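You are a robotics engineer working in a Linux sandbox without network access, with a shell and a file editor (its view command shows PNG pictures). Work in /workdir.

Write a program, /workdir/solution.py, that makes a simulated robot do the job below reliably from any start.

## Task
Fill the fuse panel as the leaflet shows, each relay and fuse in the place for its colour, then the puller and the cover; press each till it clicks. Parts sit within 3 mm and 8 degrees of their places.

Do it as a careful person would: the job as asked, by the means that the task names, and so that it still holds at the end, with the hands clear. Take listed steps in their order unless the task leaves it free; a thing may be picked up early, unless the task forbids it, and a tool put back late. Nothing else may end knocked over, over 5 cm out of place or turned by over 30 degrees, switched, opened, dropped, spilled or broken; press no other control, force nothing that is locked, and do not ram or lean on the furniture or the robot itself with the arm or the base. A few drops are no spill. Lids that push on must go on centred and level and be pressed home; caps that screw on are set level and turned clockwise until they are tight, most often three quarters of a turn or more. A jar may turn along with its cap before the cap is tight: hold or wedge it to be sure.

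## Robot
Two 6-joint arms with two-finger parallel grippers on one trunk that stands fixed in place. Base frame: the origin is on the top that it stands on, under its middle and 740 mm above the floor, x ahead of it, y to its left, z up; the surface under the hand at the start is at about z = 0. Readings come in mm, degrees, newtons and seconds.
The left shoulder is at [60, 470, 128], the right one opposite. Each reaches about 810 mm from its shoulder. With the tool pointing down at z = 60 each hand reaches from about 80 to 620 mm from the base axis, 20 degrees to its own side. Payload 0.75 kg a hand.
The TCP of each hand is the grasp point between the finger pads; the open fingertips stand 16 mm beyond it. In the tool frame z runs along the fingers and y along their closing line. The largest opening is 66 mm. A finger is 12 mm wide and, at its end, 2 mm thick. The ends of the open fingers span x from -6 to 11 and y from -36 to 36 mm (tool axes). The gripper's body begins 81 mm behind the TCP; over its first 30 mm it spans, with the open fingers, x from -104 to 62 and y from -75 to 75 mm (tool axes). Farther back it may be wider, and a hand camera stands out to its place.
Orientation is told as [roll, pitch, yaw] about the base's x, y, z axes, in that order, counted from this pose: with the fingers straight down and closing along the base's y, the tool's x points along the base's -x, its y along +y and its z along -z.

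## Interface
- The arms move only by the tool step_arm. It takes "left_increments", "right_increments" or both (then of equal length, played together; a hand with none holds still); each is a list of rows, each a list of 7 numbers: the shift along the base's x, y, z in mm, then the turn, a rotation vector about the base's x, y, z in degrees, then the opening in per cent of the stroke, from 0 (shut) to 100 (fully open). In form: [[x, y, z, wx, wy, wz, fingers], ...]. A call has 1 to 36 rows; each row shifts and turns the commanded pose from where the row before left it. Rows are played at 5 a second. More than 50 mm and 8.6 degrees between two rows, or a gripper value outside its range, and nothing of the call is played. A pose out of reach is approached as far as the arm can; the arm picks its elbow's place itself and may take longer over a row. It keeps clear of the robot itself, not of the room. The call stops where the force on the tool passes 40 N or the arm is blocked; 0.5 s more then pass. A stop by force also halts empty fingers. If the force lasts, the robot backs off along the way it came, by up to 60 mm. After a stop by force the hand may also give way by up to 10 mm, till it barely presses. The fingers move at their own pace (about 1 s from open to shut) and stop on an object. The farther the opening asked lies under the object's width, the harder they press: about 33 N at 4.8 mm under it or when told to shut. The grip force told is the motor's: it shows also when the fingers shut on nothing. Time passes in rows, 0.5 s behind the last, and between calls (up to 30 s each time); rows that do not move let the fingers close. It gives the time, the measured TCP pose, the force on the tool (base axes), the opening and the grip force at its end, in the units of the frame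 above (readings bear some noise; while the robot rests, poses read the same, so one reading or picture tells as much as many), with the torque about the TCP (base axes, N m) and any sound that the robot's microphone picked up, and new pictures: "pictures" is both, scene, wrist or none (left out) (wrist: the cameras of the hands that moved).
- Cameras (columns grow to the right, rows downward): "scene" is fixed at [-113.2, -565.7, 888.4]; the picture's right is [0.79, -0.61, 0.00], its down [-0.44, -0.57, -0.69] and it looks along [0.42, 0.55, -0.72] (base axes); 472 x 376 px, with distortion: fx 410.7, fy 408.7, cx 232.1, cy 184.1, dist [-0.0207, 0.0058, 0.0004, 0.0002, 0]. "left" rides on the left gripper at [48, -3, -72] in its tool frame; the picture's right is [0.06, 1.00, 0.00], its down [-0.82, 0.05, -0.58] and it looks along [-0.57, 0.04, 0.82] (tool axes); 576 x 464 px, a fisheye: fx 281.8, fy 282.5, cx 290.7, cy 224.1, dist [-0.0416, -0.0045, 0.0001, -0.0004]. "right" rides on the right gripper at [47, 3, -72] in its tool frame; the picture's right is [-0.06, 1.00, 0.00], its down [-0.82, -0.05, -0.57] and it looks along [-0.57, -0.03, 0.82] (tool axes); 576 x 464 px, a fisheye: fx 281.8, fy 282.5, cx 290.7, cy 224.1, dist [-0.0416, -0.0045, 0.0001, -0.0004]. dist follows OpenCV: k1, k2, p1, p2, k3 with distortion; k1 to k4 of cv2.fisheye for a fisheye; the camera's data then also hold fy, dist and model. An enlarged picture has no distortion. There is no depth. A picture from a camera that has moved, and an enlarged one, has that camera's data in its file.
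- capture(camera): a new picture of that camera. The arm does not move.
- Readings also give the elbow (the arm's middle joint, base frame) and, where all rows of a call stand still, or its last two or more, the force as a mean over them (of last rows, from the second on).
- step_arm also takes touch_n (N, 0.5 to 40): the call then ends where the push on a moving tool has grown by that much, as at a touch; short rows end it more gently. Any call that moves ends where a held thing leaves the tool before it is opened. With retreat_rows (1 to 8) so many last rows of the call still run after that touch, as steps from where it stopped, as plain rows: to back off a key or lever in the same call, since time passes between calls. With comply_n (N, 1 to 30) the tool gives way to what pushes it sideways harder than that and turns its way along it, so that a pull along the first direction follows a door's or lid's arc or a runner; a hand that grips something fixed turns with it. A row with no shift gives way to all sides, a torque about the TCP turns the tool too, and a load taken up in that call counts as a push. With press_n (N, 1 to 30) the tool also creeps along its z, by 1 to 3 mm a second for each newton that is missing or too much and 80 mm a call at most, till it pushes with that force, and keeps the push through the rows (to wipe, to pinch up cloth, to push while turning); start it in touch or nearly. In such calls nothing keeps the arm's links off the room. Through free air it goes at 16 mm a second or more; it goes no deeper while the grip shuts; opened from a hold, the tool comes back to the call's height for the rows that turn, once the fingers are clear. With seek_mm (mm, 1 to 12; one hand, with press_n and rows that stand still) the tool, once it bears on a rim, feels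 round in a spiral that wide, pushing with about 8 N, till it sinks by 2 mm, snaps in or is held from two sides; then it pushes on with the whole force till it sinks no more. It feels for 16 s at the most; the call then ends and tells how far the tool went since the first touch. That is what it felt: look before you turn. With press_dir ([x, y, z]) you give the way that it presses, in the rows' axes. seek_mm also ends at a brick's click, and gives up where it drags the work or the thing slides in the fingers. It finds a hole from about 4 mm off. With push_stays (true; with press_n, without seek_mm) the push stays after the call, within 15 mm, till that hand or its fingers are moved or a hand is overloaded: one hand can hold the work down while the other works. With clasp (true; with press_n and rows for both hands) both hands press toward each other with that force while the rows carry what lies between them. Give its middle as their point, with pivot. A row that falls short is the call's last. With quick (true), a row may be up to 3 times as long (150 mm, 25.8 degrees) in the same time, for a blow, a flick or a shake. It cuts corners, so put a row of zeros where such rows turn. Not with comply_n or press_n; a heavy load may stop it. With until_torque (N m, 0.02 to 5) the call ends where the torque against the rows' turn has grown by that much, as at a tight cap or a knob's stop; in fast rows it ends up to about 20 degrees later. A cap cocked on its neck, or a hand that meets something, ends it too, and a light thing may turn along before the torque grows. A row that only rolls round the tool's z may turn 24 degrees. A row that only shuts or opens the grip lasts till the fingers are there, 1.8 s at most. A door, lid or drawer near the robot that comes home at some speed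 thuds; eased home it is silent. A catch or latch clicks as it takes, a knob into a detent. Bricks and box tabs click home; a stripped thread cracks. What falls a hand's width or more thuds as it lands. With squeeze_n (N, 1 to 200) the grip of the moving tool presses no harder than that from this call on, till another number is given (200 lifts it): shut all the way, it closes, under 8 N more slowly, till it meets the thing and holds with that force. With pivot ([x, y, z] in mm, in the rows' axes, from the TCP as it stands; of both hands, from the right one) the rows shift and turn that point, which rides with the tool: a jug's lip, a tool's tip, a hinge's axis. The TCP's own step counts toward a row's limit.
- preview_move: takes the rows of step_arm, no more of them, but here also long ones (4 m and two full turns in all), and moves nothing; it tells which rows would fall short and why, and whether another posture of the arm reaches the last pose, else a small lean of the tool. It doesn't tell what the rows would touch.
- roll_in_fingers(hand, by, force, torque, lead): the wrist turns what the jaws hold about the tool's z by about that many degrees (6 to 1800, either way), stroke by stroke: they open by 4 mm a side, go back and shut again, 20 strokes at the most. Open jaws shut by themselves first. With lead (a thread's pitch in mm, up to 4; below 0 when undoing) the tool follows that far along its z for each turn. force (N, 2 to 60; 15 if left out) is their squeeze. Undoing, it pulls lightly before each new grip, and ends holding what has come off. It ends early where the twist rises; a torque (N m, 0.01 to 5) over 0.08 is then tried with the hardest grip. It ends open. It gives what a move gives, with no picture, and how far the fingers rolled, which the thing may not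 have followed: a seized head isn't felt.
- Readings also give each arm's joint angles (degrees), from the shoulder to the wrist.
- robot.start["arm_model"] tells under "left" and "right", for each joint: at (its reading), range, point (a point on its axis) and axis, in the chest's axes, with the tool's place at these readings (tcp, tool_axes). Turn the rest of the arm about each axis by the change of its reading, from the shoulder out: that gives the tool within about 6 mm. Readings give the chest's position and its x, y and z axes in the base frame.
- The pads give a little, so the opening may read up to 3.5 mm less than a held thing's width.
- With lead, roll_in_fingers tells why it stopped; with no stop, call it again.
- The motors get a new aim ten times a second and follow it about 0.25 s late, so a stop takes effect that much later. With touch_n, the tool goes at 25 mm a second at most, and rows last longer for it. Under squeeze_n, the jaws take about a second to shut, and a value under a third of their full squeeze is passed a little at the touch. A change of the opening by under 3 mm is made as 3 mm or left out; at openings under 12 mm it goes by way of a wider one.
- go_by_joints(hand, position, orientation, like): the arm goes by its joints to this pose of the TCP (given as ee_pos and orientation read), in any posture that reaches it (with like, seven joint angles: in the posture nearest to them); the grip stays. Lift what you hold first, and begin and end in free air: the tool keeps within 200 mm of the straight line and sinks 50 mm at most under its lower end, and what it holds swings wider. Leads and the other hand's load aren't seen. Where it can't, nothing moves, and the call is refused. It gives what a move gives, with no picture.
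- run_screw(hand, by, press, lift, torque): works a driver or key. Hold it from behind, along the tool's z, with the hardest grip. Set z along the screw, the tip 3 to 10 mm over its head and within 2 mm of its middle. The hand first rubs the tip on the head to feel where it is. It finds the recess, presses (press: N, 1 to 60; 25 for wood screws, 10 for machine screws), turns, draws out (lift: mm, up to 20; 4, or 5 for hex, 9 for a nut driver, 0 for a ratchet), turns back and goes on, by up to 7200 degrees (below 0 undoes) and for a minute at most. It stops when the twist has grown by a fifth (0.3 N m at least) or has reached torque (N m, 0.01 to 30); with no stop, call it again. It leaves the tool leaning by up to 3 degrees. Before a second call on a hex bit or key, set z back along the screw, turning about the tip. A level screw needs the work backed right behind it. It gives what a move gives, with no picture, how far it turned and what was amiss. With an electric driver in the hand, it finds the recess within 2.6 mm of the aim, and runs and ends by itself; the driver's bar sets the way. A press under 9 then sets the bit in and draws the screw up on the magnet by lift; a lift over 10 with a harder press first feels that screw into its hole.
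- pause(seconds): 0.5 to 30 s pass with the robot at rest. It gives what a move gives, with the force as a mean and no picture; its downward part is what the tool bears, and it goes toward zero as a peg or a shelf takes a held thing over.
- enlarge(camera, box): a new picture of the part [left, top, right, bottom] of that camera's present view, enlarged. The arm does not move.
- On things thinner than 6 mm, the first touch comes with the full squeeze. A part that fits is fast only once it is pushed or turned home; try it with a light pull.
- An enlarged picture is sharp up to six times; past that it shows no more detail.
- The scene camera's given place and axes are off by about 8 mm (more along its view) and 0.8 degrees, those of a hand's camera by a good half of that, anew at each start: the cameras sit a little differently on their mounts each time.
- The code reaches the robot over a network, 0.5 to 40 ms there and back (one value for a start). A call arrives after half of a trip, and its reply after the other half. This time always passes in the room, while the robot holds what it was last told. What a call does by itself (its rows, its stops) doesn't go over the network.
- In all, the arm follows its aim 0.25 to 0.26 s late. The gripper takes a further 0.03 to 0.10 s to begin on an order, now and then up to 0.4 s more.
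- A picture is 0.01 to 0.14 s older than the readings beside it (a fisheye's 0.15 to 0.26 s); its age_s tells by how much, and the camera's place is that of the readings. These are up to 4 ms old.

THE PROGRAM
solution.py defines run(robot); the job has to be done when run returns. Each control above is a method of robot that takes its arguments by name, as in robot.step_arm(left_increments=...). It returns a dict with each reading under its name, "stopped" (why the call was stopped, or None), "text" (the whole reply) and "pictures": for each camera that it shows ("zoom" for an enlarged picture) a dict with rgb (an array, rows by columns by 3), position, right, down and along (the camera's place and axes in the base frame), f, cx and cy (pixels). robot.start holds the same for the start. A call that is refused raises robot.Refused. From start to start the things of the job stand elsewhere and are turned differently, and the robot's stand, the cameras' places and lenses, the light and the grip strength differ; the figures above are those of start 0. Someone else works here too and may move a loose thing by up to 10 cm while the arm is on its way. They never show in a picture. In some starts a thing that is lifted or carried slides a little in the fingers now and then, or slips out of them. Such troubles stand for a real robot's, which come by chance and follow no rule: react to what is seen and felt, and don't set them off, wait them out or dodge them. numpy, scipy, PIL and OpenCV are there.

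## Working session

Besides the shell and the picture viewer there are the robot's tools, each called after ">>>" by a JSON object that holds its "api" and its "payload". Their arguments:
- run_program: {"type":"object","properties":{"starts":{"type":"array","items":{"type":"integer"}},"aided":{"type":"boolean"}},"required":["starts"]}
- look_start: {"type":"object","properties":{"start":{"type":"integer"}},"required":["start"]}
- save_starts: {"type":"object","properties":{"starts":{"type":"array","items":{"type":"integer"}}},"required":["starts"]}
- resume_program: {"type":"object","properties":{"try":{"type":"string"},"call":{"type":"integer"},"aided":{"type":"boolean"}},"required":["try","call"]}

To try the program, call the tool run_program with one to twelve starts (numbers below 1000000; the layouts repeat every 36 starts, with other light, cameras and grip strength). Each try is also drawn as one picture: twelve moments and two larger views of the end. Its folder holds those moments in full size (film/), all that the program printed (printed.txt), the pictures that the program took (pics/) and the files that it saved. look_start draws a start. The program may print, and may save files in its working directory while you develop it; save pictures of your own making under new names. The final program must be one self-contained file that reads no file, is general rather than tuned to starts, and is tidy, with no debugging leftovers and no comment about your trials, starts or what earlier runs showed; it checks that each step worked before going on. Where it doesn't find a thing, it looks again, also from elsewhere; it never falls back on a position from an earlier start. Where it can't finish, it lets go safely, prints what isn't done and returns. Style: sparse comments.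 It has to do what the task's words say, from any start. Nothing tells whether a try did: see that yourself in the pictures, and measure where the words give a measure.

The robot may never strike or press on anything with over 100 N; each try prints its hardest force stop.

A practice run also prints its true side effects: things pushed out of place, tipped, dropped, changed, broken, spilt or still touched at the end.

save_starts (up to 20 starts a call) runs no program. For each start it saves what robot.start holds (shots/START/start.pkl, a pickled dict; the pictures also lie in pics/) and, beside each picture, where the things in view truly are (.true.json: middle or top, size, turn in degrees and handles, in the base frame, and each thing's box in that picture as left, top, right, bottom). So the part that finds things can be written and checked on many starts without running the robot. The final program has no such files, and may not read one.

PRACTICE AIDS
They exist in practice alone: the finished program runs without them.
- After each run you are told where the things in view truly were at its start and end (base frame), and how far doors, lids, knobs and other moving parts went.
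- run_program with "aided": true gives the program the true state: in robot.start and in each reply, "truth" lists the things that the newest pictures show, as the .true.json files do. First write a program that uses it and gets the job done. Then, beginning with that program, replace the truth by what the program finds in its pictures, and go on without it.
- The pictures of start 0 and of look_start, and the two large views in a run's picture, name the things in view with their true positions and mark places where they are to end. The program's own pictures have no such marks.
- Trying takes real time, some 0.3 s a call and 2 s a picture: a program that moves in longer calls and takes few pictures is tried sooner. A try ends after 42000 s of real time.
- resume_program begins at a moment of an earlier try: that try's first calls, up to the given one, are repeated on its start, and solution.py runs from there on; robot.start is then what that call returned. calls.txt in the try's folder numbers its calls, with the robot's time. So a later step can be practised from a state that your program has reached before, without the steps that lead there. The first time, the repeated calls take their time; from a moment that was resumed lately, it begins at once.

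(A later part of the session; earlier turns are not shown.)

```bash
cd /workdir; cat src/45_body* src/75_grasp*
```

```text
RUN_UP = np.array([0.5, 0.6, 0.6, 0.8, 0.8, 1.0]) * DEG


class HandView(View):
    def __init__(self, picture, arm):
        super().__init__(picture, arm.true() @ arm.mount, arm.gain)
        self.arm, self.q, self.opening = arm, arm.q, arm.opening

    def tool(self):
        return self.at @ inv(self.arm.mount)

    def fingers(self):
        return placed(self.tool(), finger_solids(self.opening))

    def open(self):
        """Where the camera sees past its own fingers."""
        clouds = [apply(self.tool(), half) for frame in FINGER_FRAMES for half in np.split(finger_points(self.opening, frame), 2)]
        pixels = np.stack(np.meshgrid(*map(np.arange, self.size)), -1)
        ahead = (pixels[..., 1] - self.c[1]) / self.f[1] < 0.66
        return self.holds(pixels) & ahead & ~silhouette(self, clouds, 4)


class Body:
    """The robot's controls, in terms of joint paths and views."""

    def __init__(self, robot):
        self.robot, self.reply, self.still = robot, robot.start, True
        self.arms, self.heard = [Arm(robot.start, hand) for hand in HANDS], []

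    def take(self, reply, still=False):
        self.reply = reply
        for arm in self.arms:
            arm.read(reply)
        self.still = still
        self.heard += [str(reply['heard'])] if reply.get('heard') else []
        return reply

    def glide(self, arm, q, sides=None):
        """A short move by the joints, which ends more exactly than rows do; gives the reason if stopped."""
        aim = arm.lead(q, sides_of(q - arm.q) if sides is None else sides)
        tool = arm.chain(aim)[0]
        orientation = Rotation.from_matrix(tool[:3, :3] @ DOWN).as_euler('xyz', degrees=True)
        try:
            reply = self.robot.go_by_joints(hand=arm.hand, position=tool[:3, 3].tolist(), orientation=orientation.tolist(),
                                            like=self.reply[arm.hand + '_joint angles'])
            arm.aim = aim
        except self.robot.Refused:
            reply = self.robot.step_arm(**{arm.hand + '_increments': arm.rows([aim, aim])})
        return self.take(reply)['stopped']

    def play(self, paths, rest=0, **options):
        """Moves arms along their joint paths; gives the reason if that was cut short."""
        aims = {}
        for arm, path in paths.items():
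            steps = np.diff([arm.q, *path], axis=0)
            sides = np.sign(steps) * np.abs(sides_of(np.abs(steps).sum(0)))
            aims[arm] = [arm.lead(q, s) for q, s in zip(path, sides)]
        return self.send(aims, rest, **options)

    def send(self, aims, rest=0, **options):
        rows = {arm: arm.rows(aims[arm]) for arm in aims}
        count = max(map(len, rows.values())) + rest
        for arm in aims:
            rows[arm] += [[0] * 6 + [100 * arm.grip / FULL_OPENING]] * (count - len(rows[arm]))
        for i in range(0, count, 36):
            moves = {arm.hand + '_increments': r[i:i + 36] for arm, r in rows.items()}
            reply = self.take(self.robot.step_arm(**moves, **options), rest > 0)
            reason = reply['stopped'] or next((key for key in reply if 'reach' in key), None)
            if not reason and i + 36 >= count and max(np.abs(arm.aim - arm.q).max() for arm in aims) > 12 * DEG:
                reason = 'did not get there'
            if reason:
                for arm in aims:
                    arm.aim = arm.q
                    self.glide(arm, arm.q)
                return reason
        return None

    def line_up(self, arm, tool, goal, within, tries=4):
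        """Brings the tool exactly to a pose, each joint coming from the side that the stroke to the goal goes on with."""
        q = arm.solve(tool)
        stroke = arm.solve(goal) - q
        sides = np.where(np.abs(stroke) > 0.1 * DEG, np.sign(stroke), np.where(q > arm.q, 1, -1))
        run_up = np.abs(stroke) * 8 / np.linalg.norm(goal[:3, 3] - tool[:3, 3])
        for _ in range(tries):
            stopped = self.play({arm: [q - sides * np.maximum(run_up, RUN_UP)]}) or self.glide(arm, q, sides)
            miss = twist(inv(tool @ shift(z=25)) @ arm.true() @ shift(z=25))
            if stopped or np.linalg.norm([*miss[:2], min(miss[2], 0)]) > 8:
                raise Trouble(f'something is in the way of the {arm.hand} hand')
            arm.learn(sides)
            if np.linalg.norm(miss * [1, 1, 0.5, 25, 25, 25]) < within:
                break
        return miss

    def push(self, arm, q, force, pull=np.zeros(3)):
        """Leans the aim from q by what the joints give under a downward force and a sideways pull."""
        return self.send({arm: [arm.lead(q, 0) + (pull - force * EZ) @ arm.jacobian(q)[:3] / STIFFNESS]}, rest=1)

    def grip(self, arm, opening, **options):
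        arm.grip = opening
        self.take(self.robot.step_arm(**{arm.hand + '_increments': [[0] * 6 + [100 * opening / FULL_OPENING]]}, **options), True)

    def look(self, arm, points=None):
        """A view from the hand's camera; with points, an enlarged one that shows them."""
        if not self.still:
            self.take(self.robot.pause(seconds=0.5), True)
        if points is None:
            return HandView(self.robot.capture(camera=arm.hand)['pictures'][arm.hand], arm)
        arm.lens.at = arm.true() @ arm.mount
        pixels = arm.lens.project(points)
        low, high = pixels.min(0), pixels.max(0)
        half = np.clip((high - low).max() / 2, 48, 230)
        middle = np.clip((low + high) / 2, half, arm.lens.size - half)
        frame = [int(round(v)) for v in np.r_[middle - half, middle + half]]
        return HandView(self.robot.enlarge(camera=arm.hand, box=frame)['pictures']['zoom'], arm)


# ---------------------------------------------------------------- grasps

TIP = np.array([3.1, 0, 16])  # between the fingertips, in the tool's axes
CONTACT = TIP - [0, 0, 5]
PAD = np.array([TIP + [x, 0, -z] for x in (-4, 0, 4) for z in np.arange(0.5, 10)])
TIP_POINTS = FINGER_POINTS[FINGER_POINTS[:, 2] > -32]
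DEPTH = {'cube': 11, 'slim': 10, 'fuse': 12, 'puller': 18, 'cover': 14}  # of a grip from the top
SYMMETRIES = {kind: (0,) if kind in KEYED else (0, 180) for kind in HEIGHT}
HOVER = 50


def gripped_box(kind, axis):
    return HANDLE if kind == 'cover' else BODY[kind] - [[0, 0, BLADE * (axis == 2)], [0, 0, 0]]


class Hold:
    """A thing between an arm's fingers; at is its pose in the tool's frame."""

    def __init__(self, arm, thing, at):
        self.arm, self.thing, self.kind, self.at, self.origin = arm, thing, thing.kind, at, None

    def axis(self):
        return np.abs(self.at[1, :3]).argmax()

    def width(self):
        return np.ptp(gripped_box(self.kind, self.axis())[:, self.axis()])

    def points(self):
        return np.concatenate([block_points(self.at, b) for b in self.thing.shape.boxes])

    def pose(self):
        return self.arm.true() @ self.at

    def release(self):
        """The opening that just lets go."""
        return max(self.width() + 4, 13)


def grips(thing):
    """Tool poses in the thing's frame that come from above: closing axis, square pose, skewed pose, cost."""
    kind, top = thing.kind, HEIGHT[thing.kind]
    middles = [(axis, [0, 0, z], cost + 1.5 * axis * (kind == 'puller')) for axis in ((0,) if kind == 'cover' else (0, 1))
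               for z, cost in ((top - DEPTH[kind] + 5, 0.3), (top / 2, 0.2), (6.5, 0))[:1 if kind == 'cover' else 3]]
    if BLADES.get(kind):
        middles += [(2, [x, 0, (top - BLADE) / 2], 3) for x in ((-8.15, 8.15) if kind == 'fuse' else (0,))]
    skews = [(0, 0)] + [(yaw, roll) for yaw in (0, -15, 15) for roll in (0, -10, 10, -20, 20) if (yaw or roll) and kind in BODY]
    for (axis, middle, cost), angle, flip in itertools.product(middles, range(0, 360, 10), (1, -1)):
        y = flip * np.eye(3)[axis]
        z = about(axis, angle * DEG) @ np.eye(3)[axis - 1]
        square_on = np.c_[np.cross(y, z), y, z]
        for yaw, roll in skews if thing.at[2, :3] @ z < -0.45 else ():
            r = square_on @ about(2, yaw * DEG) @ about(0, roll * DEG)
            tilt = lean(thing.at[:3, :3] @ r[:, 2], -EZ)
            if tilt < 52:
                yield (axis, *(pose(m, middle - m @ CONTACT) for m in (square_on, r)),
                       cost + 0.03 * tilt + 0.08 * abs(yaw) + 0.1 * abs(roll))


def contact_share(kind, axis, grip):
    """How much of the worse pad meets its face."""
    b, shares = gripped_box(kind, axis), []
    pad, way = carried(grip, PAD), grip[:, None, :3, 1]
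    for face in b[:, axis]:
        met = pad + way * ((face - pad[..., axis]) / way[..., axis])[..., None]
        shares.append(((met > b[0] - 0.01) & (met < b[1] + 0.01)).all(-1).mean(-1))
    return np.minimum(*shares)


def free_grasps(thing, relief):
    """For each grip, the best depth and opening among the things around: square pose, skewed pose, opening, cost."""
    axis, square_on, skewed, cost = map(np.array, zip(*grips(thing)))
    way = np.abs(skewed[:, :3, 1])
    along = way[np.arange(len(way)), axis]
    width = np.array([np.ptp(gripped_box(thing.kind, k)[:, k]) for k in range(3)])[axis] / along + 14 * np.sqrt(1 - along.clip(0, 1) ** 2)
    best = [np.zeros(len(axis)), width, np.full(len(axis), np.inf)]
    for margin, penalty in ((5, 0), (3, 0.5), (2, 1.5), (1, 3)):
        tools, back = thing.at @ skewed, np.zeros(len(axis))
        apart_by = tools[:, None, :3, 1] * (width / 2 + margin)[:, None, None]
        points = np.concatenate([carried(tools, TIP_POINTS * [1, s, 1]) + s * apart_by for s in (1, -1)], 1)
        for _ in range(3):
            short = 0.7 - relief.gap(points - back[:, None, None] * tools[:, None, :3, 2], min(margin, 4))
            back += np.clip(short, 0, 20) / -tools[:, 2, 2]
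        grip, share = skewed @ poses(np.eye(3), -back[:, None] * EZ), np.zeros(len(axis))
        for k in set(axis):
            share[axis == k] = contact_share(thing.kind, k, grip[axis == k])
        total = np.where((short < 0.2) & (share > 0.15), cost + penalty + 5 * ramp(share, 0.6, 0.15), np.inf)
        best = np.where(total < best[2], [back, width + 2 * margin, total], best)
    back = poses(np.eye(3), -best[0][:, None] * EZ)
    return square_on @ back, skewed @ back, best[1], best[2]


def tightness(room):
    return np.where(room > 1, 3 * ramp(room, 9, 1), np.inf)


def seating(hold, seat, relief):
    """How an arm can put what it holds into its seat: cost, and the hold the right way round."""
    options = []
    for angle in SYMMETRIES[hold.kind]:
        at = hold.at @ turn(EZ, angle)
        tool = seat @ inv(at)
        room = min(hold.arm.room(tool), hold.arm.room(shift(z=40) @ tool) + 2)
        held, opened = (relief.gap(apply(tool, finger_points(opening))) for opening in (hold.width(), hold.release()))
        tilt, depth = lean(tool[:3, 2], -EZ), HEIGHT[hold.kind] - apply(inv(at), TIP)[2]
        cost = tightness(room) + 0.05 * tilt + 0.003 * lean(tool[:3, 0], -EX) + 0.6 * max(-1 - opened, 0)
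        cost += 0.15 * max(abs(depth - DEPTH[hold.kind]) - 3, 0)
        free = held > -2.5 and relief.gap(apply(tool, PALM_POINTS), 6) > 4
        options.append((cost if free and tilt < 32 and hold.axis() < 2 and depth > 4 else np.inf, at))
    return min(options, key=lambda option: option[0])


def hands_gap(relative, openings):
    """The room between two hands, the second standing at this pose in the frame of the first."""
    gaps = []
    for at, mine, theirs in ((relative, *openings), (inv(relative), *openings[::-1])):
        points = apply(at, hand_points(theirs))
        gaps += [(points @ planes[:, :3].T + planes[:, 3]).max(1).min()
                 for planes in finger_solids(mine) + [box_planes(b + [[-3], [3]]) for b in PALM]]
    return min(gaps)


MEETINGS = np.array(list(itertools.product((170, 210, 260, 320), (-40, 0, 40), (120, 170), (-20, 0, 20), (-30, -15, 0, 15, 30),
                                           range(-180, 180, 15))), float)  # x, y, z, yaw, roll, pitch


def meeting(hold, taker, seat, relief):
    """Where the other hand can take a part over by its top: cost, the part's pose, and that hand's hold."""
    giver, give, best = hold.arm, inv(hold.at), (np.inf, None, None)
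    for x in (EX, -EX) if hold.axis() == 0 else (EY, -EY) if hold.axis() == 1 else ():
        r = axes(-EZ, x)
        take = pose(r, [0, 0, HEIGHT[hold.kind] - DEPTH[hold.kind]] - r @ TIP)
        taken = Hold(taker, hold.thing, inv(take))
        after = seating(taken, seat, relief)[0]
        if after == np.inf or min(hands_gap(hold.at @ take @ shift(z=-back), (hold.width(), taken.width() + 10)) for back in (0, 15, 30)) < 1:
            continue
        left, right = (give[:3, 2], take[:3, 2])[::1 if giver.hand == 'left' else -1]
        frame = axes(right - left, left + right + 1e-3 * give[:3, 1])
        yaw, roll, pitch = MEETINGS[:, 3:].T * DEG
        places = poses(about(2, yaw) @ about(0, roll) @ about(1, pitch) @ axes(EY, -EZ) @ frame.T, MEETINGS[:, :3])
        room = np.min([arm.room(places @ grip @ shift(z=-back)) + back / 25
                       for arm, grip in ((giver, give), (taker, take)) for back in (0, 70)], 0)
        cost = after + tightness(room - 1) + np.abs(MEETINGS - [190, 0, 120, 0, 0, 0]) @ [0.006, 0.003, 0.004, 0.005, 0.005, 0.006]
        for k in np.argsort(cost)[:20]:
            points = np.concatenate([apply(places[k] @ grip, hand_points(50)) for grip in (give, take)])
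            if cost[k] < best[0] and relief.gap(points, 12) > 25:
                best = cost[k], places[k], taken
    return best


def setting_down(hold, nexts, relief):
    """A free place to put a part for one of these arms to take it again: cost and the tool's pose."""
    size = size_of(hold.kind)
    cells = grid(0)[::4, ::4].reshape(-1, 3)
    cells = cells[(cells[:, 0] > 110) & (cells[:, 0] < 480) & (np.abs(cells[:, 1]) < 340)]
    room = np.max([np.min([arm.room(poses(DOWN, cells + [0, 0, z])) for z in (15, 70)], 0) for arm in nexts], 0)
    price = tightness(room - 4) + np.linalg.norm(cells - [190, 0, 0], axis=1) / 200
    price += sum(cost * (relief.under(cells, margin) > 0) for margin, cost in ((26, 1e3), (34, 2), (42, 1), (52, 0.4)))
    cells, price = cells[np.argsort(price)[:40]], np.sort(price)[:40]
    rests = [r for r in QUARTER_TURNS if (r[0, 2] > 0 or r[0, 0] > 0 and r[2, 2]) and r[2] @ hold.at[2, :3] < -0.5]
    r = (about(2, np.arange(0, 360, 15) * DEG)[:, None] @ rests).reshape(-1, 3, 3)
    heights = np.abs(r[:, 2]) @ size / 2 + BLADE * bool(BLADES[hold.kind]) * (r[:, 2, 2] > 0.5)
    unsteady = 3 * ((heights > size.min() / 2 + 1.5) | (np.abs(r[:, 2, 2]) > 0.5))
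    tools = poses(r, heights[:, None] * EZ) @ shift(*-BODY[hold.kind].mean(0)) @ inv(hold.at)
    drop = np.maximum(0.7 - carried(tools, hand_points(hold.width() + 8))[..., 2].min(1), 0)
    tilt = lean(tools[:, :3, 2], -EZ)
    tools = poses(np.eye(3), cells[:, None] + drop[:, None] * EZ) @ tools
    room = np.minimum(hold.arm.room(tools), hold.arm.room(shift(z=HOVER) @ tools))
    cost = price[:, None] + tightness(room) + np.where(drop < 14, 0.02 * tilt + 0.2 * drop + unsteady, np.inf)
    tools, cost = tools[cost < 100], cost[cost < 100]
    for batch in np.array_split(np.argsort(cost), len(cost) // 50 + 1):
        for k in batch[relief.gap(carried(tools[batch], PALM_POINTS), 8) > 6]:
            return cost[k], tools[k]
    return np.inf, None


def dragging(thing, arms, relief, shunned):
    """How a fingertip on its top can slide a part into the open: the arm, the tool's pose, and the shift."""
    middle, best = thing.middle(), (20, None)
    points = np.concatenate([apply(thing.at, b.mean(0) + 0.85 * LATTICE * (b[1] - b[0])) for b in thing.shape.boxes])
    ways = np.concatenate([length * about(2, np.arange(0, 360, 15) * DEG)[:, 0] for length in (20, 32, 46, 64, 90)])
    swept = points + np.linspace(0, 1, 25)[:, None, None] * ways[:, None, None]
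    hits = (relief.under(swept) > swept[..., 2] + 1).sum(2)
    cost = np.linalg.norm(ways, axis=1) / 30 + 4 * np.sqrt(hits.max(1) - hits[:, 0])
    cost += sum(price * (relief.under(middle + ways, margin) > 0) for margin, price in ((14, 3), (21, 2), (27, 1), (35, 1)))
    cost += sum(5 * ramp(lean(unit(ways), unit(way)), 50, 15) for way in shunned)
    top = np.r_[middle[:2], Relief(thing.blocks()).under(middle)]
    tools, headings, slants = aimed(TIP, top, (0, -15, 15, -30, 30))
    for arm, k in itertools.product(arms, np.argsort(cost)[:12]):
        path = np.array([shift(*s * ways[k]) @ tools for s in (0, 0.25, 0.5, 0.75, 1)])
        room = np.minimum(arm.room(path).min(0), arm.room(shift(z=HOVER) @ tools))
        gaps = [relief.gap(carried(path, cloud), margin).min(0) for cloud, margin in ((finger_points(0), 2), (PALM_POINTS, 6))]
        total = cost[k] + tightness(room) + np.abs(slants) / 15 + np.abs(headings) / 200
        total = np.where((gaps[0] > 1) & (gaps[1] > 8), total, np.inf)
        if total.min() < best[0]:
            best = total.min(), (arm, tools[total.argmin()], ways[k])
    return best[1]


def next_step(hold, other, seat, relief):
    """The best thing to do with what a hand holds: cost, name of the step, its plan. Without a seat, it is put aside."""
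    arms, steps = (hold.arm, other), []
    if seat is not None:
        cost, at = seating(hold, seat, relief)
        steps.append((cost, 'seat', at))
    if seat is not None and hold.kind in BODY and steps[0][0] > 1:
        cost, *plan = meeting(hold, other, seat, relief)
        steps.append((cost + 1, 'hand over', plan))
    if hold.kind in BODY and min([step[0] for step in steps], default=np.inf) > 5.5:
        givers = [arm for arm, inserter in zip(arms, arms[::-1])
                  if seat is None or inserter.room(upright(*seat[:3, 3] + [0, 0, 60])) > 2]
        cost, tool = setting_down(hold, givers or arms, relief)
        steps.append((cost + 5.5 * (seat is not None), 'set down', tool))
    return min(steps, key=lambda step: step[0])


def best_grasp(thing, arms, seat, relief, shunned=()):
    """The best way to take a thing for what is to come: the hold, the tool's pose in the thing's frame, the opening."""
    square_on, skewed, openings, cost = free_grasps(thing, relief)
    tools, best, known = thing.at @ skewed, (np.inf, None), {}
    rooms = [np.min([arm.room(t) for t in (tools, tools @ shift(z=-HOVER), shift(z=35) @ tools)], 0) for arm in arms]
    costs = cost + tightness(np.array(rooms))
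    for tried in shunned:
        costs += 1.5 * (np.einsum('nij,ij->n', tools[:, :3, :3], tried[:3, :3]) > 2.9)
        costs += 1.5 * (np.abs(tools[:, :3, 1] @ tried[:3, 1]) > 0.85)
    for n, k in zip(*np.unravel_index(np.argsort(costs, None), costs.shape)):
        if costs[n, k] >= best[0] or len(known) > 60:
            break
        way = tools[k] @ np.array([shift(z=-back) for back in (0, 10, 25, HOVER)])
        if relief.gap(carried(way, finger_points(openings[k])), 1).min() < -0.5 or relief.gap(carried(way, PALM_POINTS), 6).min() < 4:
            continue
        hold, key = Hold(arms[n], thing, inv(square_on[k])), (n, *np.rint(square_on[k, :3] * [9, 9, 9, 0.3]).ravel())
        if key not in known:
            known[key] = next_step(hold, arms[1 - n], seat, relief)[0]
        if costs[n, k] + known[key] < best[0]:
            best = costs[n, k] + known[key], (hold, skewed[k], openings[k])
    return best
```

```bash
cd /workdir; cat src/80_job* src/70_plan*; cat tools/trace.py exp/e41.py
```

```text
# ---------------------------------------------------------------- getting about and looking

SURVEY = (  # x, y, z, heading, slant of the left and the right hand
    ((360, 470, 280, 10, -10), (360, -150, 250, 15, -3)), ((170, 310, 280, 0, -15), (170, -90, 280, -5, -10)),
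    ((380, 330, 280, 25, -10), (260, -220, 280, 0, -10)), ((360, 150, 250, -15, -3), (170, -310, 280, 0, -15)),
    ((170, 90, 280, 5, -10), (380, -330, 280, -25, -10)))


class Tries(list):
    """What has been tried in vain, by the place at which the thing lay."""

    def add(self, thing, what):
        self.append((thing.middle(), what))

    def at(self, thing):
        return [what for place, what in self if np.linalg.norm(place - thing.middle()) < 15]


class Explorer:
    """Moves the hands through free air and keeps the scene up to date."""

    def __init__(self, robot):
        self.body, self.scene = Body(robot), Scene()
        self.arms, self.sights, self.hold, self.surveys = self.body.arms, [], None, 0
        self.grasps, self.drags = Tries(), Tries()
        for arm in self.arms:
            self.body.glide(arm, arm.q)

    def other(self, arm):
        return self.arms[arm is self.arms[0]]

    def holds(self, arm):
        return self.hold is not None and self.hold.arm is arm

    def move(self, arm, path, rest=0):
        stopped = self.body.play({arm: path}, rest)
        if self.holds(arm) and arm.opening < max(3, self.hold.width() - 8):
            raise Trouble(f'the {self.hold.thing} slipped out of the {arm.hand} hand')
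        if stopped:
            raise Trouble(f'the {arm.hand} hand was stopped: {stopped}')

    def go(self, arm, tool, rest=0):
        """To a pose in free air, above whatever lies between."""
        points = hand_points(max(arm.grip, arm.opening))
        if self.holds(arm):
            points = np.r_[points, self.hold.points()]
        self.move(arm, route(arm, tool, self.scene.relief(), points), rest)

    def lift(self, arm, by, rest=0):
        self.move(arm, arm.line(arm.true(raised(arm, arm.true(), arm.true()[2, 3] + by)), 14), rest)

    def park(self, arm):
        arm.correct()
        tool = upright(260, np.sign(arm.shoulder[1]) * 330, 200)
        if np.linalg.norm(arm.true()[:3, 3] - tool[:3, 3]) > 25:
            self.go(arm, tool)

    def sight(self, view, guess, cov, least=300):
        """Fits the panel in a view; if that is good, keeps it for the calibration and gives the panel's seeming pose."""
        screens, veiled = view.fingers(), self.holds(view.arm) and self.hold.kind == 'cover'
        if self.holds(view.arm):
            screens += placed(view.tool() @ self.hold.at, self.hold.thing.shape.solids)
        fit = Fit(self.scene.face, guess, cov, [view], screens)
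        if fit.share < (0.5 if veiled else 0.64) or fit.count < least:
            return None
        if self.scene.panel is None:
            self.sights.append((view.arm, view.q, inv(fit.at) @ view.tool(), fit.cov))
        return fit.at

    def register(self, view, mm=3.0, degrees=0.8):
        """Corrects the view and its arm by the panel, if enough of that shows."""
        arm, tool, panel = view.arm, view.tool(), self.scene.panel.at
        seen = self.sight(view, panel, sway(tool, panel, mm, degrees), 120)
        if seen is not None:
            arm.correct(view.q, panel @ inv(seen) @ tool)
            view.at = arm.true(view.q) @ arm.mount
        return seen is not None

    def survey(self):
        """Looks over the whole bench, from other places each time."""
        body, scene, views = self.body, self.scene, []
        if self.surveys > 4:
            raise Unfinished('not all things are to be found')
        aside = np.array([[0, 0, 0, 0, 0], [-25, 20, -20, 20, 12], [-15, -25, -35, -20, 5]][self.surveys % 3])
        self.surveys += 1
        for arm in self.arms:
            if scene.panel:
                self.park(arm)
            arm.grip = FULL_OPENING
        body.play({arm: arm.line(shift(z=np.clip(240 - arm.true()[2, 3], 0, 60)) @ arm.true()) for arm in self.arms})
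        for pair in SURVEY:
            body.play({arm: arm.swing(arm.solve(upright(*p + aside))) for arm, p in zip(self.arms, pair)}, rest=1)
            views += [body.look(arm) for arm in self.arms]
        if scene.panel is None:
            for arm in self.arms:
                place_camera(arm, [view for view in views if view.arm is arm])
            views += self.find_panel(views)
        for view in views:
            view.at = view.arm.true(view.q) @ view.arm.mount
        scene.map(views, [arm.shoulder for arm in self.arms])
        for arm in self.arms:
            self.park(arm)

    def find_panel(self, views):
        """Places the panel and calibrates both arms on it; gives the further views that this took."""
        def spot(view):
            guess = spot_panel(view, view.tool())
            return guess and self.sight(view, *guess)

        found = [at for at in map(spot, views) if at is not None]
        if not found:
            raise Trouble('the panel is not in sight')
        panel, more = calibrate(self.arms, self.sights, flat(found[0])), []
        for arm, side in zip(self.arms, (1, -1)):
            other = self.other(arm)
            self.body.play({other: other.swing(other.solve(upright(260, -side * 330, 250)))})
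            for dx, heading, slant in ((-70, -40 * side, 10), (10, 10 * side, -5), (-30, -80 * side, 5)):
                tools = [upright(panel[0, 3] + dx, panel[1, 3] + side * dy, 175, heading, slant) for dy in range(20, 250, 20)]
                tools = [tool for tool in tools if arm.room(tool) > 6]
                if tools:
                    self.body.play({arm: arm.swing(arm.solve(tools[0]))}, rest=1)
                    more.append(self.body.look(arm))
                    self.sight(more[-1], panel, sway(more[-1].tool(), panel, 5, 1.5))
        self.scene.panel = Thing('panel', 'black', calibrate(self.arms, self.sights, panel))
        return more

    def examine(self, thing):
        """Looks closely at a thing and what lies around it, from a new side."""
        scene, cover = self.scene, thing.kind == 'cover'
        place, relief = thing.middle() + [0, 0, 35 * cover], scene.relief(thing)
        options = [(arm, *vantage(arm, place, 250 if cover else 200, relief, thing.sights)) for arm in self.arms]
        arm, tool, _ = min(options, key=lambda option: option[2] + np.linalg.norm(option[0].shoulder - place) / 200)
        thing.sights.append(tool[:3, :3] @ SIGHT)
        self.park(self.other(arm))
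        arm.correct()
        arm.grip = FULL_OPENING
        self.go(arm, tool, rest=1)
        wide = self.body.look(arm)
        self.register(wide)
        if cover:
            scene.update_cover(wide)
        else:
            scene.update(self.body.look(arm, place + corners(box(115, 115, 10))), wide)

    def locate(self, kind, colour, seat):
        """A loose thing of this colour that has just been seen well."""
        def doubt(thing):
            trouble = len(self.grasps.at(thing)) + len(thing.sights) * (not thing.sure)
            promise = 2 * thing.fresh * thing.sure + 4 * min(thing.merit, 0.55) + 4 * at_seat(thing, seat)
            return trouble - promise + thing.middle()[1] * seat[1, 3] / 1e5

        for _ in range(30):
            things = [thing for thing in (self.scene.cover, *self.scene.loose) if thing and thing.colour == colour]
            things = [thing for thing in things if len(thing.sights) < 3 or (thing.sure and kind != 'cover') or thing.merit > 0.5]
            if not things:
                self.survey()
                continue
            thing = min(things, key=doubt)
            if thing.fresh and (thing.sure or len(thing.sights) >= 3):
                thing.sure = True
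                return thing
            self.examine(thing)
        raise Trouble(f'the {colour} {kind} is not to be made out')


# ---------------------------------------------------------------- planning

SIGHT = unit([-np.tan(8 * DEG), 0, 1])  # in the tool's axes: the middle of what the fingers leave in view


def upright(x, y, z, heading=0, slant=0):
    """The tool pointing down, or slanted towards its heading."""
    return pose(about(2, heading * DEG) @ about(1, -slant * DEG) @ DOWN, (x, y, z))


def aimed(point, target, slants):
    """Tool poses that bring a point of the tool's frame to a target, with their headings and slants."""
    headings, slants = np.array(list(itertools.product(range(-180, 180, 15), slants))).T
    r = about(2, headings * DEG) @ about(1, -slants * DEG) @ DOWN
    return poses(r, target - r @ point), headings, slants


def vantage(arm, target, distance, relief, unlike=()):
    """A pose for a close look at a point, unlike the lines of sight used before, and its cost."""
    tools, headings, slants = aimed(arm.mount[:3, 3] + distance * SIGHT, target, (0, 10, 20, 30, 40))
    sights = tools[:, :3, :3] @ SIGHT
    ray = target + [0, 0, 3] - sights[:, None] * np.arange(25, 100, 4)[:, None]
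    cost = slants / 10 + np.abs(headings) / 60 + 3 * (relief.gap(ray, 8) < 0)
    cost += np.maximum(6 - arm.room(tools), 0) * 4 + 50 * (relief.gap(carried(tools, hand_points(FULL_OPENING)), 12) < 10)
    for sight in unlike:
        cost += 12 * ramp(lean(sights, sight), 25, 10)
    return tools[cost.argmin()], cost.min()


def route(arm, tool, relief, points):
    """A joint path to a pose that keeps the points, which ride with the tool, above all things."""
    goal, here, options = arm.solve(tool), arm.true(), []
    least = min(arm.room_at(goal), arm.room_at(arm.q), 2) - 2
    for floor in (0, 70, 110, 140, 180, 220)[2 * (np.linalg.norm((tool - here)[:2, 3]) > 70):]:
        up, over = (raised(arm, t, floor) for t in (here, tool))
        for middle in (arm.swing(over, up), arm.line(arm.true(over), 26, up)):
            if np.abs(np.diff([up, *middle], axis=0)).max() > 15 * DEG:
                continue
            rise = arm.line(arm.true(up)) if np.abs(up - arm.q).max() > 0.1 * DEG else np.zeros((0, 6))
            sink = arm.line(tool, 20, over) if np.abs(over - goal).max() > 0.1 * DEG else np.zeros((0, 6))
            tools = arm.true(np.array([up, *middle]))
            away = np.minimum(*(np.linalg.norm(tools[:, :2, 3] - t[:2, 3], axis=1) for t in (here, tool)))
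            clouds = carried(tools, points)
            spare = np.where(away > 25, relief.gap(clouds, 14) - 22, relief.gap(clouds, 5) - 6).min()
            spare = min(spare, 10 * (arm.room_at(middle).min() - least))
            options.append((spare, np.concatenate([rise, middle, sink])))
            if spare >= 0:
                return options[-1][1]
    return max(options, key=lambda option: option[0])[1] if options else arm.swing(goal)


def raised(arm, tool, floor):
    """Joint angles for the pose lifted towards a height, as far as the arm has room."""
    lifts = np.linspace(0, max(0, floor - tool[2, 3]), 12)
    q = arm.solve([shift(z=z) @ tool for z in lifts])
    room = arm.room_at(q)
    return q[np.cumprod(room >= min(room[0], 0)).sum() - 1]


# ---- development tracing
np.set_printoptions(precision=1, suppress=True, linewidth=200)
_T = dict(robot=None, k=0, f=None, fits=[])
def tw(t): return twist(t) * [1, 1, 1, 1 / DEG, 1 / DEG, 1 / DEG]
def log(*a):
    print('[%d]' % _T['robot'].n, *a, file=_T['f'], flush=True)
def _snap(view, fits, name):
    im = cv2.cvtColor(view.rgb, cv2.COLOR_RGB2BGR).copy()
    for f in fits:
        if hasattr(f, 'seen'):
            for u, g in zip(f.seen['u'], f.seen['good']): cv2.circle(im, tuple(np.rint(u * 16).astype(int)), 12, (0, 255, 0) if g else (255, 0, 255), -1, cv2.LINE_AA, 4)
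    cv2.putText(im, '%d %s' % (_T['robot'].n, name), (4, 18), 0, .6, (0, 255, 255), 1, cv2.LINE_AA)
    cv2.imwrite('t%04d_%s.jpg' % (_T['robot'].n, name.split()[0]), im)
_fit_init = Fit.__init__
def _fit(self, shape, guess, cov, views, *a, **k):
    _fit_init(self, shape, guess, cov, views, *a, **k)
    import sys
    who = sys._getframe(1).f_code.co_name
    if who in ('fit_cover', 'behold', 'look_in_hand', 'hand_over', 'sight', 'examine', 'pullers', 'check_seat') and len(views) == 1 and _T['f'] and not {sys._getframe(k).f_code.co_name for k in (2, 3, 4)} & {'find_cover', 'fit_tilted_cover'}:
        log('    fit', who, views[0].arm.hand, '%.2f n%d' % (self.share, self.count), tw(inv(guess) @ self.at)); _snap(views[0], [self], '%s %.2f' % (who, self.share))
        _pickle.dump(dict(n=_T['robot'].n, who=who, kind=next((k for k, v in SHAPES.items() if v is shape), 'panel'), guess=guess, cov=cov, at=self.at, share=self.share, cam=views[0].at, screens=a[0] if a else ()), _T['g']); _T['g'].flush()
Fit.__init__ = _fit
def _wrap(cls, name, before=None, after=None):
    f = getattr(cls, name)
    def g(self, *a, **k):
        if before: before(self, *a, **k)
        try: r = f(self, *a, **k)
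        except Trouble as e:
            if name in ('bring', 'locate'): log('TROUBLE', e)
            raise
        if after: after(self, r, *a, **k)
        return r
    setattr(cls, name, g)
_rec = Fitter.recover
def _recover(self):
    _T['k'] += 1
    if _T['k'] > _T.get('limit', 14): raise SystemError('too many troubles')
    _rec(self)
Fitter.recover = _recover
def _things(L): return ' '.join('%s%s%s%.2f' % (t.colour, '' if t.sure else '?', t.middle().round().astype(int).tolist(), t.merit) for t in L)
def _save(self, *a, **k):
    lens = [a.lens for a in self.arms]
    _pickle.dump(dict(scene=self.scene, arms=self.arms, sights=self.sights, surveys=self.surveys, reply={k: v for k, v in self.body.reply.items() if k != 'pictures'}, n=_T['robot'].n), open('state%02d.pkl' % len(self.scene.seated), 'wb'))
Scene.__getstate__ = lambda s: dict(s.__dict__, ground=s.ground.astype(np.uint16), outside=s.outside.z.astype(np.uint8))
def _sets(s, d): s.__dict__.update(d); s.ground = s.ground.astype(np.float32); s.outside = Relief([], s.outside.astype(np.float32))
Scene.__setstate__ = _sets
_wrap(Fitter, 'install', lambda s, *a: log('INSTALL', len(s.scene.seated), a[:2], 't=%.0f real=%.0f wait=%.0f' % (s.body.reply['clock'], _time.time() - _T['robot'].t0, _T['robot'].spent)))
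_wrap(Fitter, 'bring'); _wrap(Fitter, 'locate')
_wrap(Explorer, 'survey', None, lambda s, r: log('survey', len(s.sights), tw(s.scene.panel.at), [a.offsets / DEG for a in s.arms], 'carriers', [c.at[:2, 3] for c in s.scene.carriers], 'cover', s.scene.cover and tw(s.scene.cover.at), _things(s.scene.loose)))
_wrap(Explorer, 'examine', lambda s, t: log('  examine', _things([t])))
def _upd(s, r, close, wide):
    L = [t for t in s.loose if t.fresh or not t.sure and t.merit == 0.3]; log('    seen', _things(L))
    _snap(close, [Fit(t.shape, t.at, spread(.01, .01), [close], searches=0) for t in L], 'close')
_wrap(Scene, 'update', None, _upd)
_wrap(Scene, 'update_cover', None, lambda s, r, v: log('    cover', s.cover and (tw(s.cover.at), s.cover.merit)))
_wrap(Fitter, 'pick', lambda s, t, h, g, o: log('  pick', _things([t]), h.arm.hand, 'axis', h.axis(), 'open+%.0f' % (o - h.width()), 'tilt %.0f skew %.0f' % (lean((t.at @ g)[:3, 2], -EZ), np.linalg.norm(tw(h.at @ g)[3:]))))
_wrap(Fitter, 'hand_over', lambda s, p, t: log('  hand over at', p[:3, 3]))
_wrap(Fitter, 'set_down', lambda s, t: log('  set down', t[:3, 3]))
def _plug(s, seat, d): _T['seat'] = seat; _T['hold'] = s.hold; log('  plug in', s.hold.arm.hand, 'axis', s.hold.axis(), 'depth %.1f' % (HEIGHT[s.hold.kind] - apply(inv(s.hold.at), TIP)[2]), 'yaw %.0f' % lean((seat @ inv(s.hold.at))[:3, 0], -EX))
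_wrap(Fitter, 'plug_in', _plug, lambda s, r, *a: log('  plugged', r))
_wrap(Fitter, 'press_home', lambda s, *a: log('  press home'))
_dr = dragging
def dragging(t, *a):
    r = _dr(t, *a); log('  drag', _things([t]), r and (r[0].hand, 'tilt %.0f' % lean(r[1][:3, 2], -EZ), r[2]))
    if r: _T['seat'] = np.eye(4); _T['hold'] = Hold(r[0], t, shift(*TIP))
    return r
_wrap(Fitter, 'recover', lambda s: log('  recover'))
_wrap(Body, 'push', None, lambda s, r, arm, q, F, *a: log('    eased', arm.force) if F == 3 else log('    push', F, tw(inv(_T['seat']) @ _T['hold'].pose()), arm.force, s.heard, r or ''))
_wrap(Body, 'line_up', None, lambda s, r, *a, **k: log('    line_up', r[:3]))
_wrap(Body, 'grip', None, lambda s, r, arm, o, **k: log('    grip', arm.hand, '%.1f' % o, arm.opening, s.reply[arm.hand + '_grip_force'], arm.force) if o == 0 else None)
_wrap(Body, 'send', None, lambda s, r, *a, **k: r and log('    STOPPED', r))
_st = stripe_turn
def stripe_turn(*a):
    r = _st(*a); log('    stripe', r[0], '%.2f' % r[1]); return r
_run = run
def run(robot):
    _T['robot'] = robot = Recorder(robot); _T['f'] = open('trace.txt', 'w'); _T['g'] = open('fits.pks', 'wb')
    try: _run(robot)
    finally: log('END real=%.0f' % (_time.time() - robot.t0))

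def _run(robot):
    f = Fitter(robot); f.survey(); S = f.scene
    for k in range(2):
        try:
            get = lambda p: min((t for t in S.loose if t.colour == 'yellow'), key=lambda t: np.linalg.norm(t.middle()[:2] - p))
            near = (277, 107); f.examine(get(near)); t = get(near)
            f.drag(t); log('expected', t.middle()); f.examine(t)
        except Trouble as e: log('TROUBLE', e); f.recover()
```

```bash
cd /workdir; ls runs | tail -22 | tr '\n' ' '; echo; for d in runs/034* runs/033*; do echo $d; ls $d | tr '\n' ' ' | cut -c1-400; echo; done; cat src/30_shapes*
```

```text
028_start72 028_start74 028_start76 028_start77 028_start78 029_start74 029_start77 029_start78 029_start79 029_start80 029_start81 030_start0 031_start117 031_start82 031_start83 031_start84 031_start85 031_start90 032_start82 032_start84 033_start82 034_start82 
runs/034_start82
calls.txt film film.png fits.pks log.pks pics printed.txt solution.py t0018_sight.jpg t0021_sight.jpg t0023_sight.jpg t0025_sight.jpg t0028_sight.jpg t0030_sight.jpg t0032_sight.jpg t0036_sight.jpg t0037_close.jpg t0039_behold.jpg t0053_sight.jpg t0054_close.jpg t0056_sight.jpg t0057_close.jpg t0059_behold.jpg t0086_sight.jpg t0087_close.jpg t0087_pullers.jpg trace.txt 

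runs/033_start82
calls.txt film film.png fits.pks log.pks pics printed.txt solution.py t0018_sight.jpg t0021_sight.jpg t0023_sight.jpg t0025_sight.jpg t0028_sight.jpg t0030_sight.jpg t0032_sight.jpg t0036_sight.jpg t0037_close.jpg t0039_behold.jpg t0059_sight.jpg t0060_close.jpg t0062_sight.jpg t0063_close.jpg t0065_behold.jpg t0080_sight.jpg t0081_close.jpg t0083_sight.jpg t0084_close.jpg t0086_behold.jpg t0101_s

# ---------------------------------------------------------------- shapes

FINGER = np.array([  # corners of the finger on the tool's +y side, with the jaws shut
    [8.1, 0, 16], [-1.9, 0, 16], [8.1, 1.7, 16], [-1.9, 1.7, 16], [16.6, 23, -29], [-18, 23, -29],
    [17.5, 4.5, -35], [-25.5, 5.5, -50], [-25.5, 26, -50]])
KNUCKLE = np.array([[x, y, z] for x, z in ((17.5, -35), (29, -44), (28, -56), (21, -76), (-21, -76), (-25.5, -50))
                    for y in (4.5, 26)])
FINGER_PLANES = [np.unique(ConvexHull(p).equations.round(4), axis=0) for p in (FINGER, KNUCKLE)]
PALM = [box((-37, 32), 150, (-97, -75)), box((-113, -37), 48, (-137, -85)), box((32, 64), 24, (-93, -68)),
        box((-37, 35), 80, (-225, -97))]


def finger_solids(opening):
    return [(planes @ shift(y=-opening / 2)) * [1, side, 1, 1] for planes in FINGER_PLANES for side in (1, -1)]


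def finger_shape(opening):
    shape = Shape()
    for side in (-1, 1):
        def at(x, y, z):
            return x, side * (y + opening / 2), z
        inner, near, outer, far = -side * EY, unit([1, 0, .19]), unit([0, side, .48]), unit([-1, 0, .36])
        shape.line(at(8.1, 1.7, 16), at(13.74, 16, -14), near, outer, 1)
        shape.line(at(-1.9, 0, 16), at(-16.3, 4.1, -24), inner, far, 1.5)
        shape.line(at(8.1, 0, 16), at(-1.9, 0, 16), inner, EZ, 0.7)
        shape.line(at(8.1, 0, 16), at(8.1, 1.7, 16), near, EZ, 0.3)
        shape.line(at(8.1, 0, 16), at(15.6, 4.55, -24), inner, near, 2, weight=0.3)
    return shape


PLATE, LEDGE, DECK, SOCKET_TOP = 6.3, 24.3, 32.8, 45.3
BASE = box(132, 251.7, (0, PLATE))
FUSE_COLOURS = ('orange', 'yellow', 'blue', 'green', 'red', 'yellow', 'orange', 'green')
SOCKETS = ([('cube', colour, 28, y) for colour, y in (('black', 72.5), ('grey', 33.5), ('black', -6.5))]
           + [('slim', 'purple', 28, -38), ('slim', 'teal', 28, -63)]
           + [('fuse', colour, -26, 77 - 22 * i) for i, colour in enumerate(FUSE_COLOURS)]
           + [('puller', 'white', 28, -85)])
STEPS = [*SOCKETS, ('cover', 'clear', 0, 0)]
SEAT_Z = {'cube': SOCKET_TOP, 'slim': SOCKET_TOP, 'fuse': SOCKET_TOP, 'puller': SOCKET_TOP - 13.6, 'cover': LEDGE}
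SOCKET_SIZE = {'cube': (32, 32), 'slim': (27, 18.5), 'fuse': (34, 13), 'puller': (19.8, 14)}


def panel_shape():
    """Origin on the bench under its middle, x towards the relays, y towards the first socket."""
    shape = Shape()
    for kind, _, x, y in SOCKETS:
        shape.add(box(*SOCKET_SIZE[kind], (DECK, SOCKET_TOP)) + [x, y, 0], 3.5, sides=False, foot=False,
                  bright=int(kind != 'puller'), weight=0.3 if kind == 'puller' else 1)
        if kind == 'fuse':
            shape.mark((-59.2, -46.9), (y - 9.67, y + 9.67), DECK, 3.5, weight=1.5)
    shape.add(box(126, 194, (LEDGE, DECK)), 8, 1, weight=0.3, sides=False, foot=False)
    shape.add(box(133, 203, (PLATE, LEDGE)), 8, 1, weight=0.3, foot=False)
    shape.add(BASE, 8, weight=0.4, sides=False, foot=False)
    for x, y in itertools.product((-55.5, 55.5), (-115, 115)):
        shape.add(box(8.5, 8.5, (PLATE, 11)) + [x, y, 0])
    return shape


HEIGHT = {'cube': 26.0, 'slim': 26.0, 'fuse': 21.6, 'puller': 42.0, 'cover': 75.7}
BODY = {'cube': box(28, 28, (0, 26)), 'slim': box(23, 15.3, (0, 26)), 'fuse': box(29.2, 7.7, (0, 21.6)),
        'puller': box(13, 8, (0, 42))}
KEYED = {'cube': ((-12.6, -9.4), (-13, 13)), 'slim': ((-10.2, -7.4), (-6.4, 6.4))}  # the stripe on a relay's top
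BLADE = 11.5
BLADES = {  # middle, and size along x and y
    'cube': ((8.7, 0, 0.8, 6.4), (-7.2, 0, 6.4, 0.8), (0, 8.7, 6.4, 0.8), (0, -8.7, 6.4, 0.8)),
    'slim': ((7.3, 0, 0.8, 6.4), (0.5, 0, 0.8, 6.4), (-7, 4.3, 4.8, 0.8), (-7, -4.3, 4.8, 0.8)),
    'fuse': ((8.15, 0, 8.1, 0.8), (-8.15, 0, 8.1, 0.8)), 'puller': ()}


def part_shape(kind, step=1.2):
    """Origin in the middle of the body's foot; seated, its axes are the panel's."""
    shape = Shape()
    if kind == 'fuse':
        shape.add(box(29.2, 7.7, (0, 18)), step, 0.5, rim=False)
        shape.add(box(29.2, 8.9, (18, 21.6)), step, 0.5)
    elif kind == 'puller':
        shape.add(box(13, 8, (24, 42)), 1, 1, foot=False)
        shape.points[np.abs(shape.points[:, 3]) < 0.5, 13] *= 0.3  # the ribbed sides make poor edges
        for side in (-1, 1):
            shape.add(box((3.5 * side, 6.5 * side), 8, (0, 24)), step, 0.5, rim=False, foot=False)
            shape.line([-3.5, 4 * side, 24], [3.5, 4 * side, 24], -EZ, side * EY, 0.6, 1, 1.5)
            shape.line([6.5 * side, -4, 0], [6.5 * side, 4, 0], -EZ, side * EX, 0.6, 0.5, 2)
            for face in (-1, 1):
                shape.line([3.7 * side, 4 * face, 0], [6.3 * side, 4 * face, 0], -EZ, face * EY, 0.3, 0.5, 2)
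    else:
        shape.add(BODY[kind], step, 1)
    if kind in KEYED:
        shape.mark(*KEYED[kind], HEIGHT[kind], step, bright=0)
    for x, y, wide, deep in BLADES[kind]:
        shape.add(box(wide, deep, (1.5 - BLADE, 0)) + [x, y, 0], step * 1.5, weight=0.5, rim=False, foot=False)
        along = EX * (wide > deep) + EY * (wide < deep)
        tip, half, face = np.array([x, y, -BLADE]), along * (max(wide, deep) / 2 - 1.3), np.cross(along, EZ)
        for side in (face, -face):
            shape.line(tip - half + 0.2 * side, tip + half + 0.2 * side, -EZ, side, step, weight=0.5)
    return shape


def plain_shape(b, step, radius):
    shape = Shape()
    shape.add(b, step, radius)
    return shape


HANDLE = box(15.7, 69.8, (58.2, 75.4))


def cover_shape():
    """The inner edge of its foot shows through the top."""
    shape = plain_shape(box(132, 202, (0, 58.2)), 4, 1)
    shape.solids.clear()
    shape.mark((-63.3, 63.3), (-98.4, 98.4), 0, 4)
    shape.add(HANDLE, 1.5, 1)
    return shape


SHAPES = dict({kind: part_shape(kind) for kind in BODY}, panel=panel_shape(), cover=cover_shape(),
              carrier=plain_shape(box(168, 100, (0, 16)), 4, 0))
BARE = {kind: plain_shape(b, 1.2, 0.5 if kind == 'fuse' else 1) for kind, b in BODY.items()}


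class Thing:
    """One that is not sure is only a patch of its colour so far."""

    def __init__(self, kind, colour, at, sure=True):
        self.kind, self.colour, self.at, self.sure, self.shape = kind, colour, at, sure, SHAPES[kind]
        self.merit, self.fresh, self.sights = 0.0, False, []

    def __str__(self):
        return f'{self.colour} {self.kind}'

    def blocks(self):
        if not self.sure:
            return [(shift(*self.middle()), box(36, 36, HEIGHT[self.kind] + 4))]
        return [(self.at, b) for b in self.shape.boxes]

    def middle(self):
        return apply(self.at, BODY.get(self.kind, self.shape.boxes[0]).mean(0))
```

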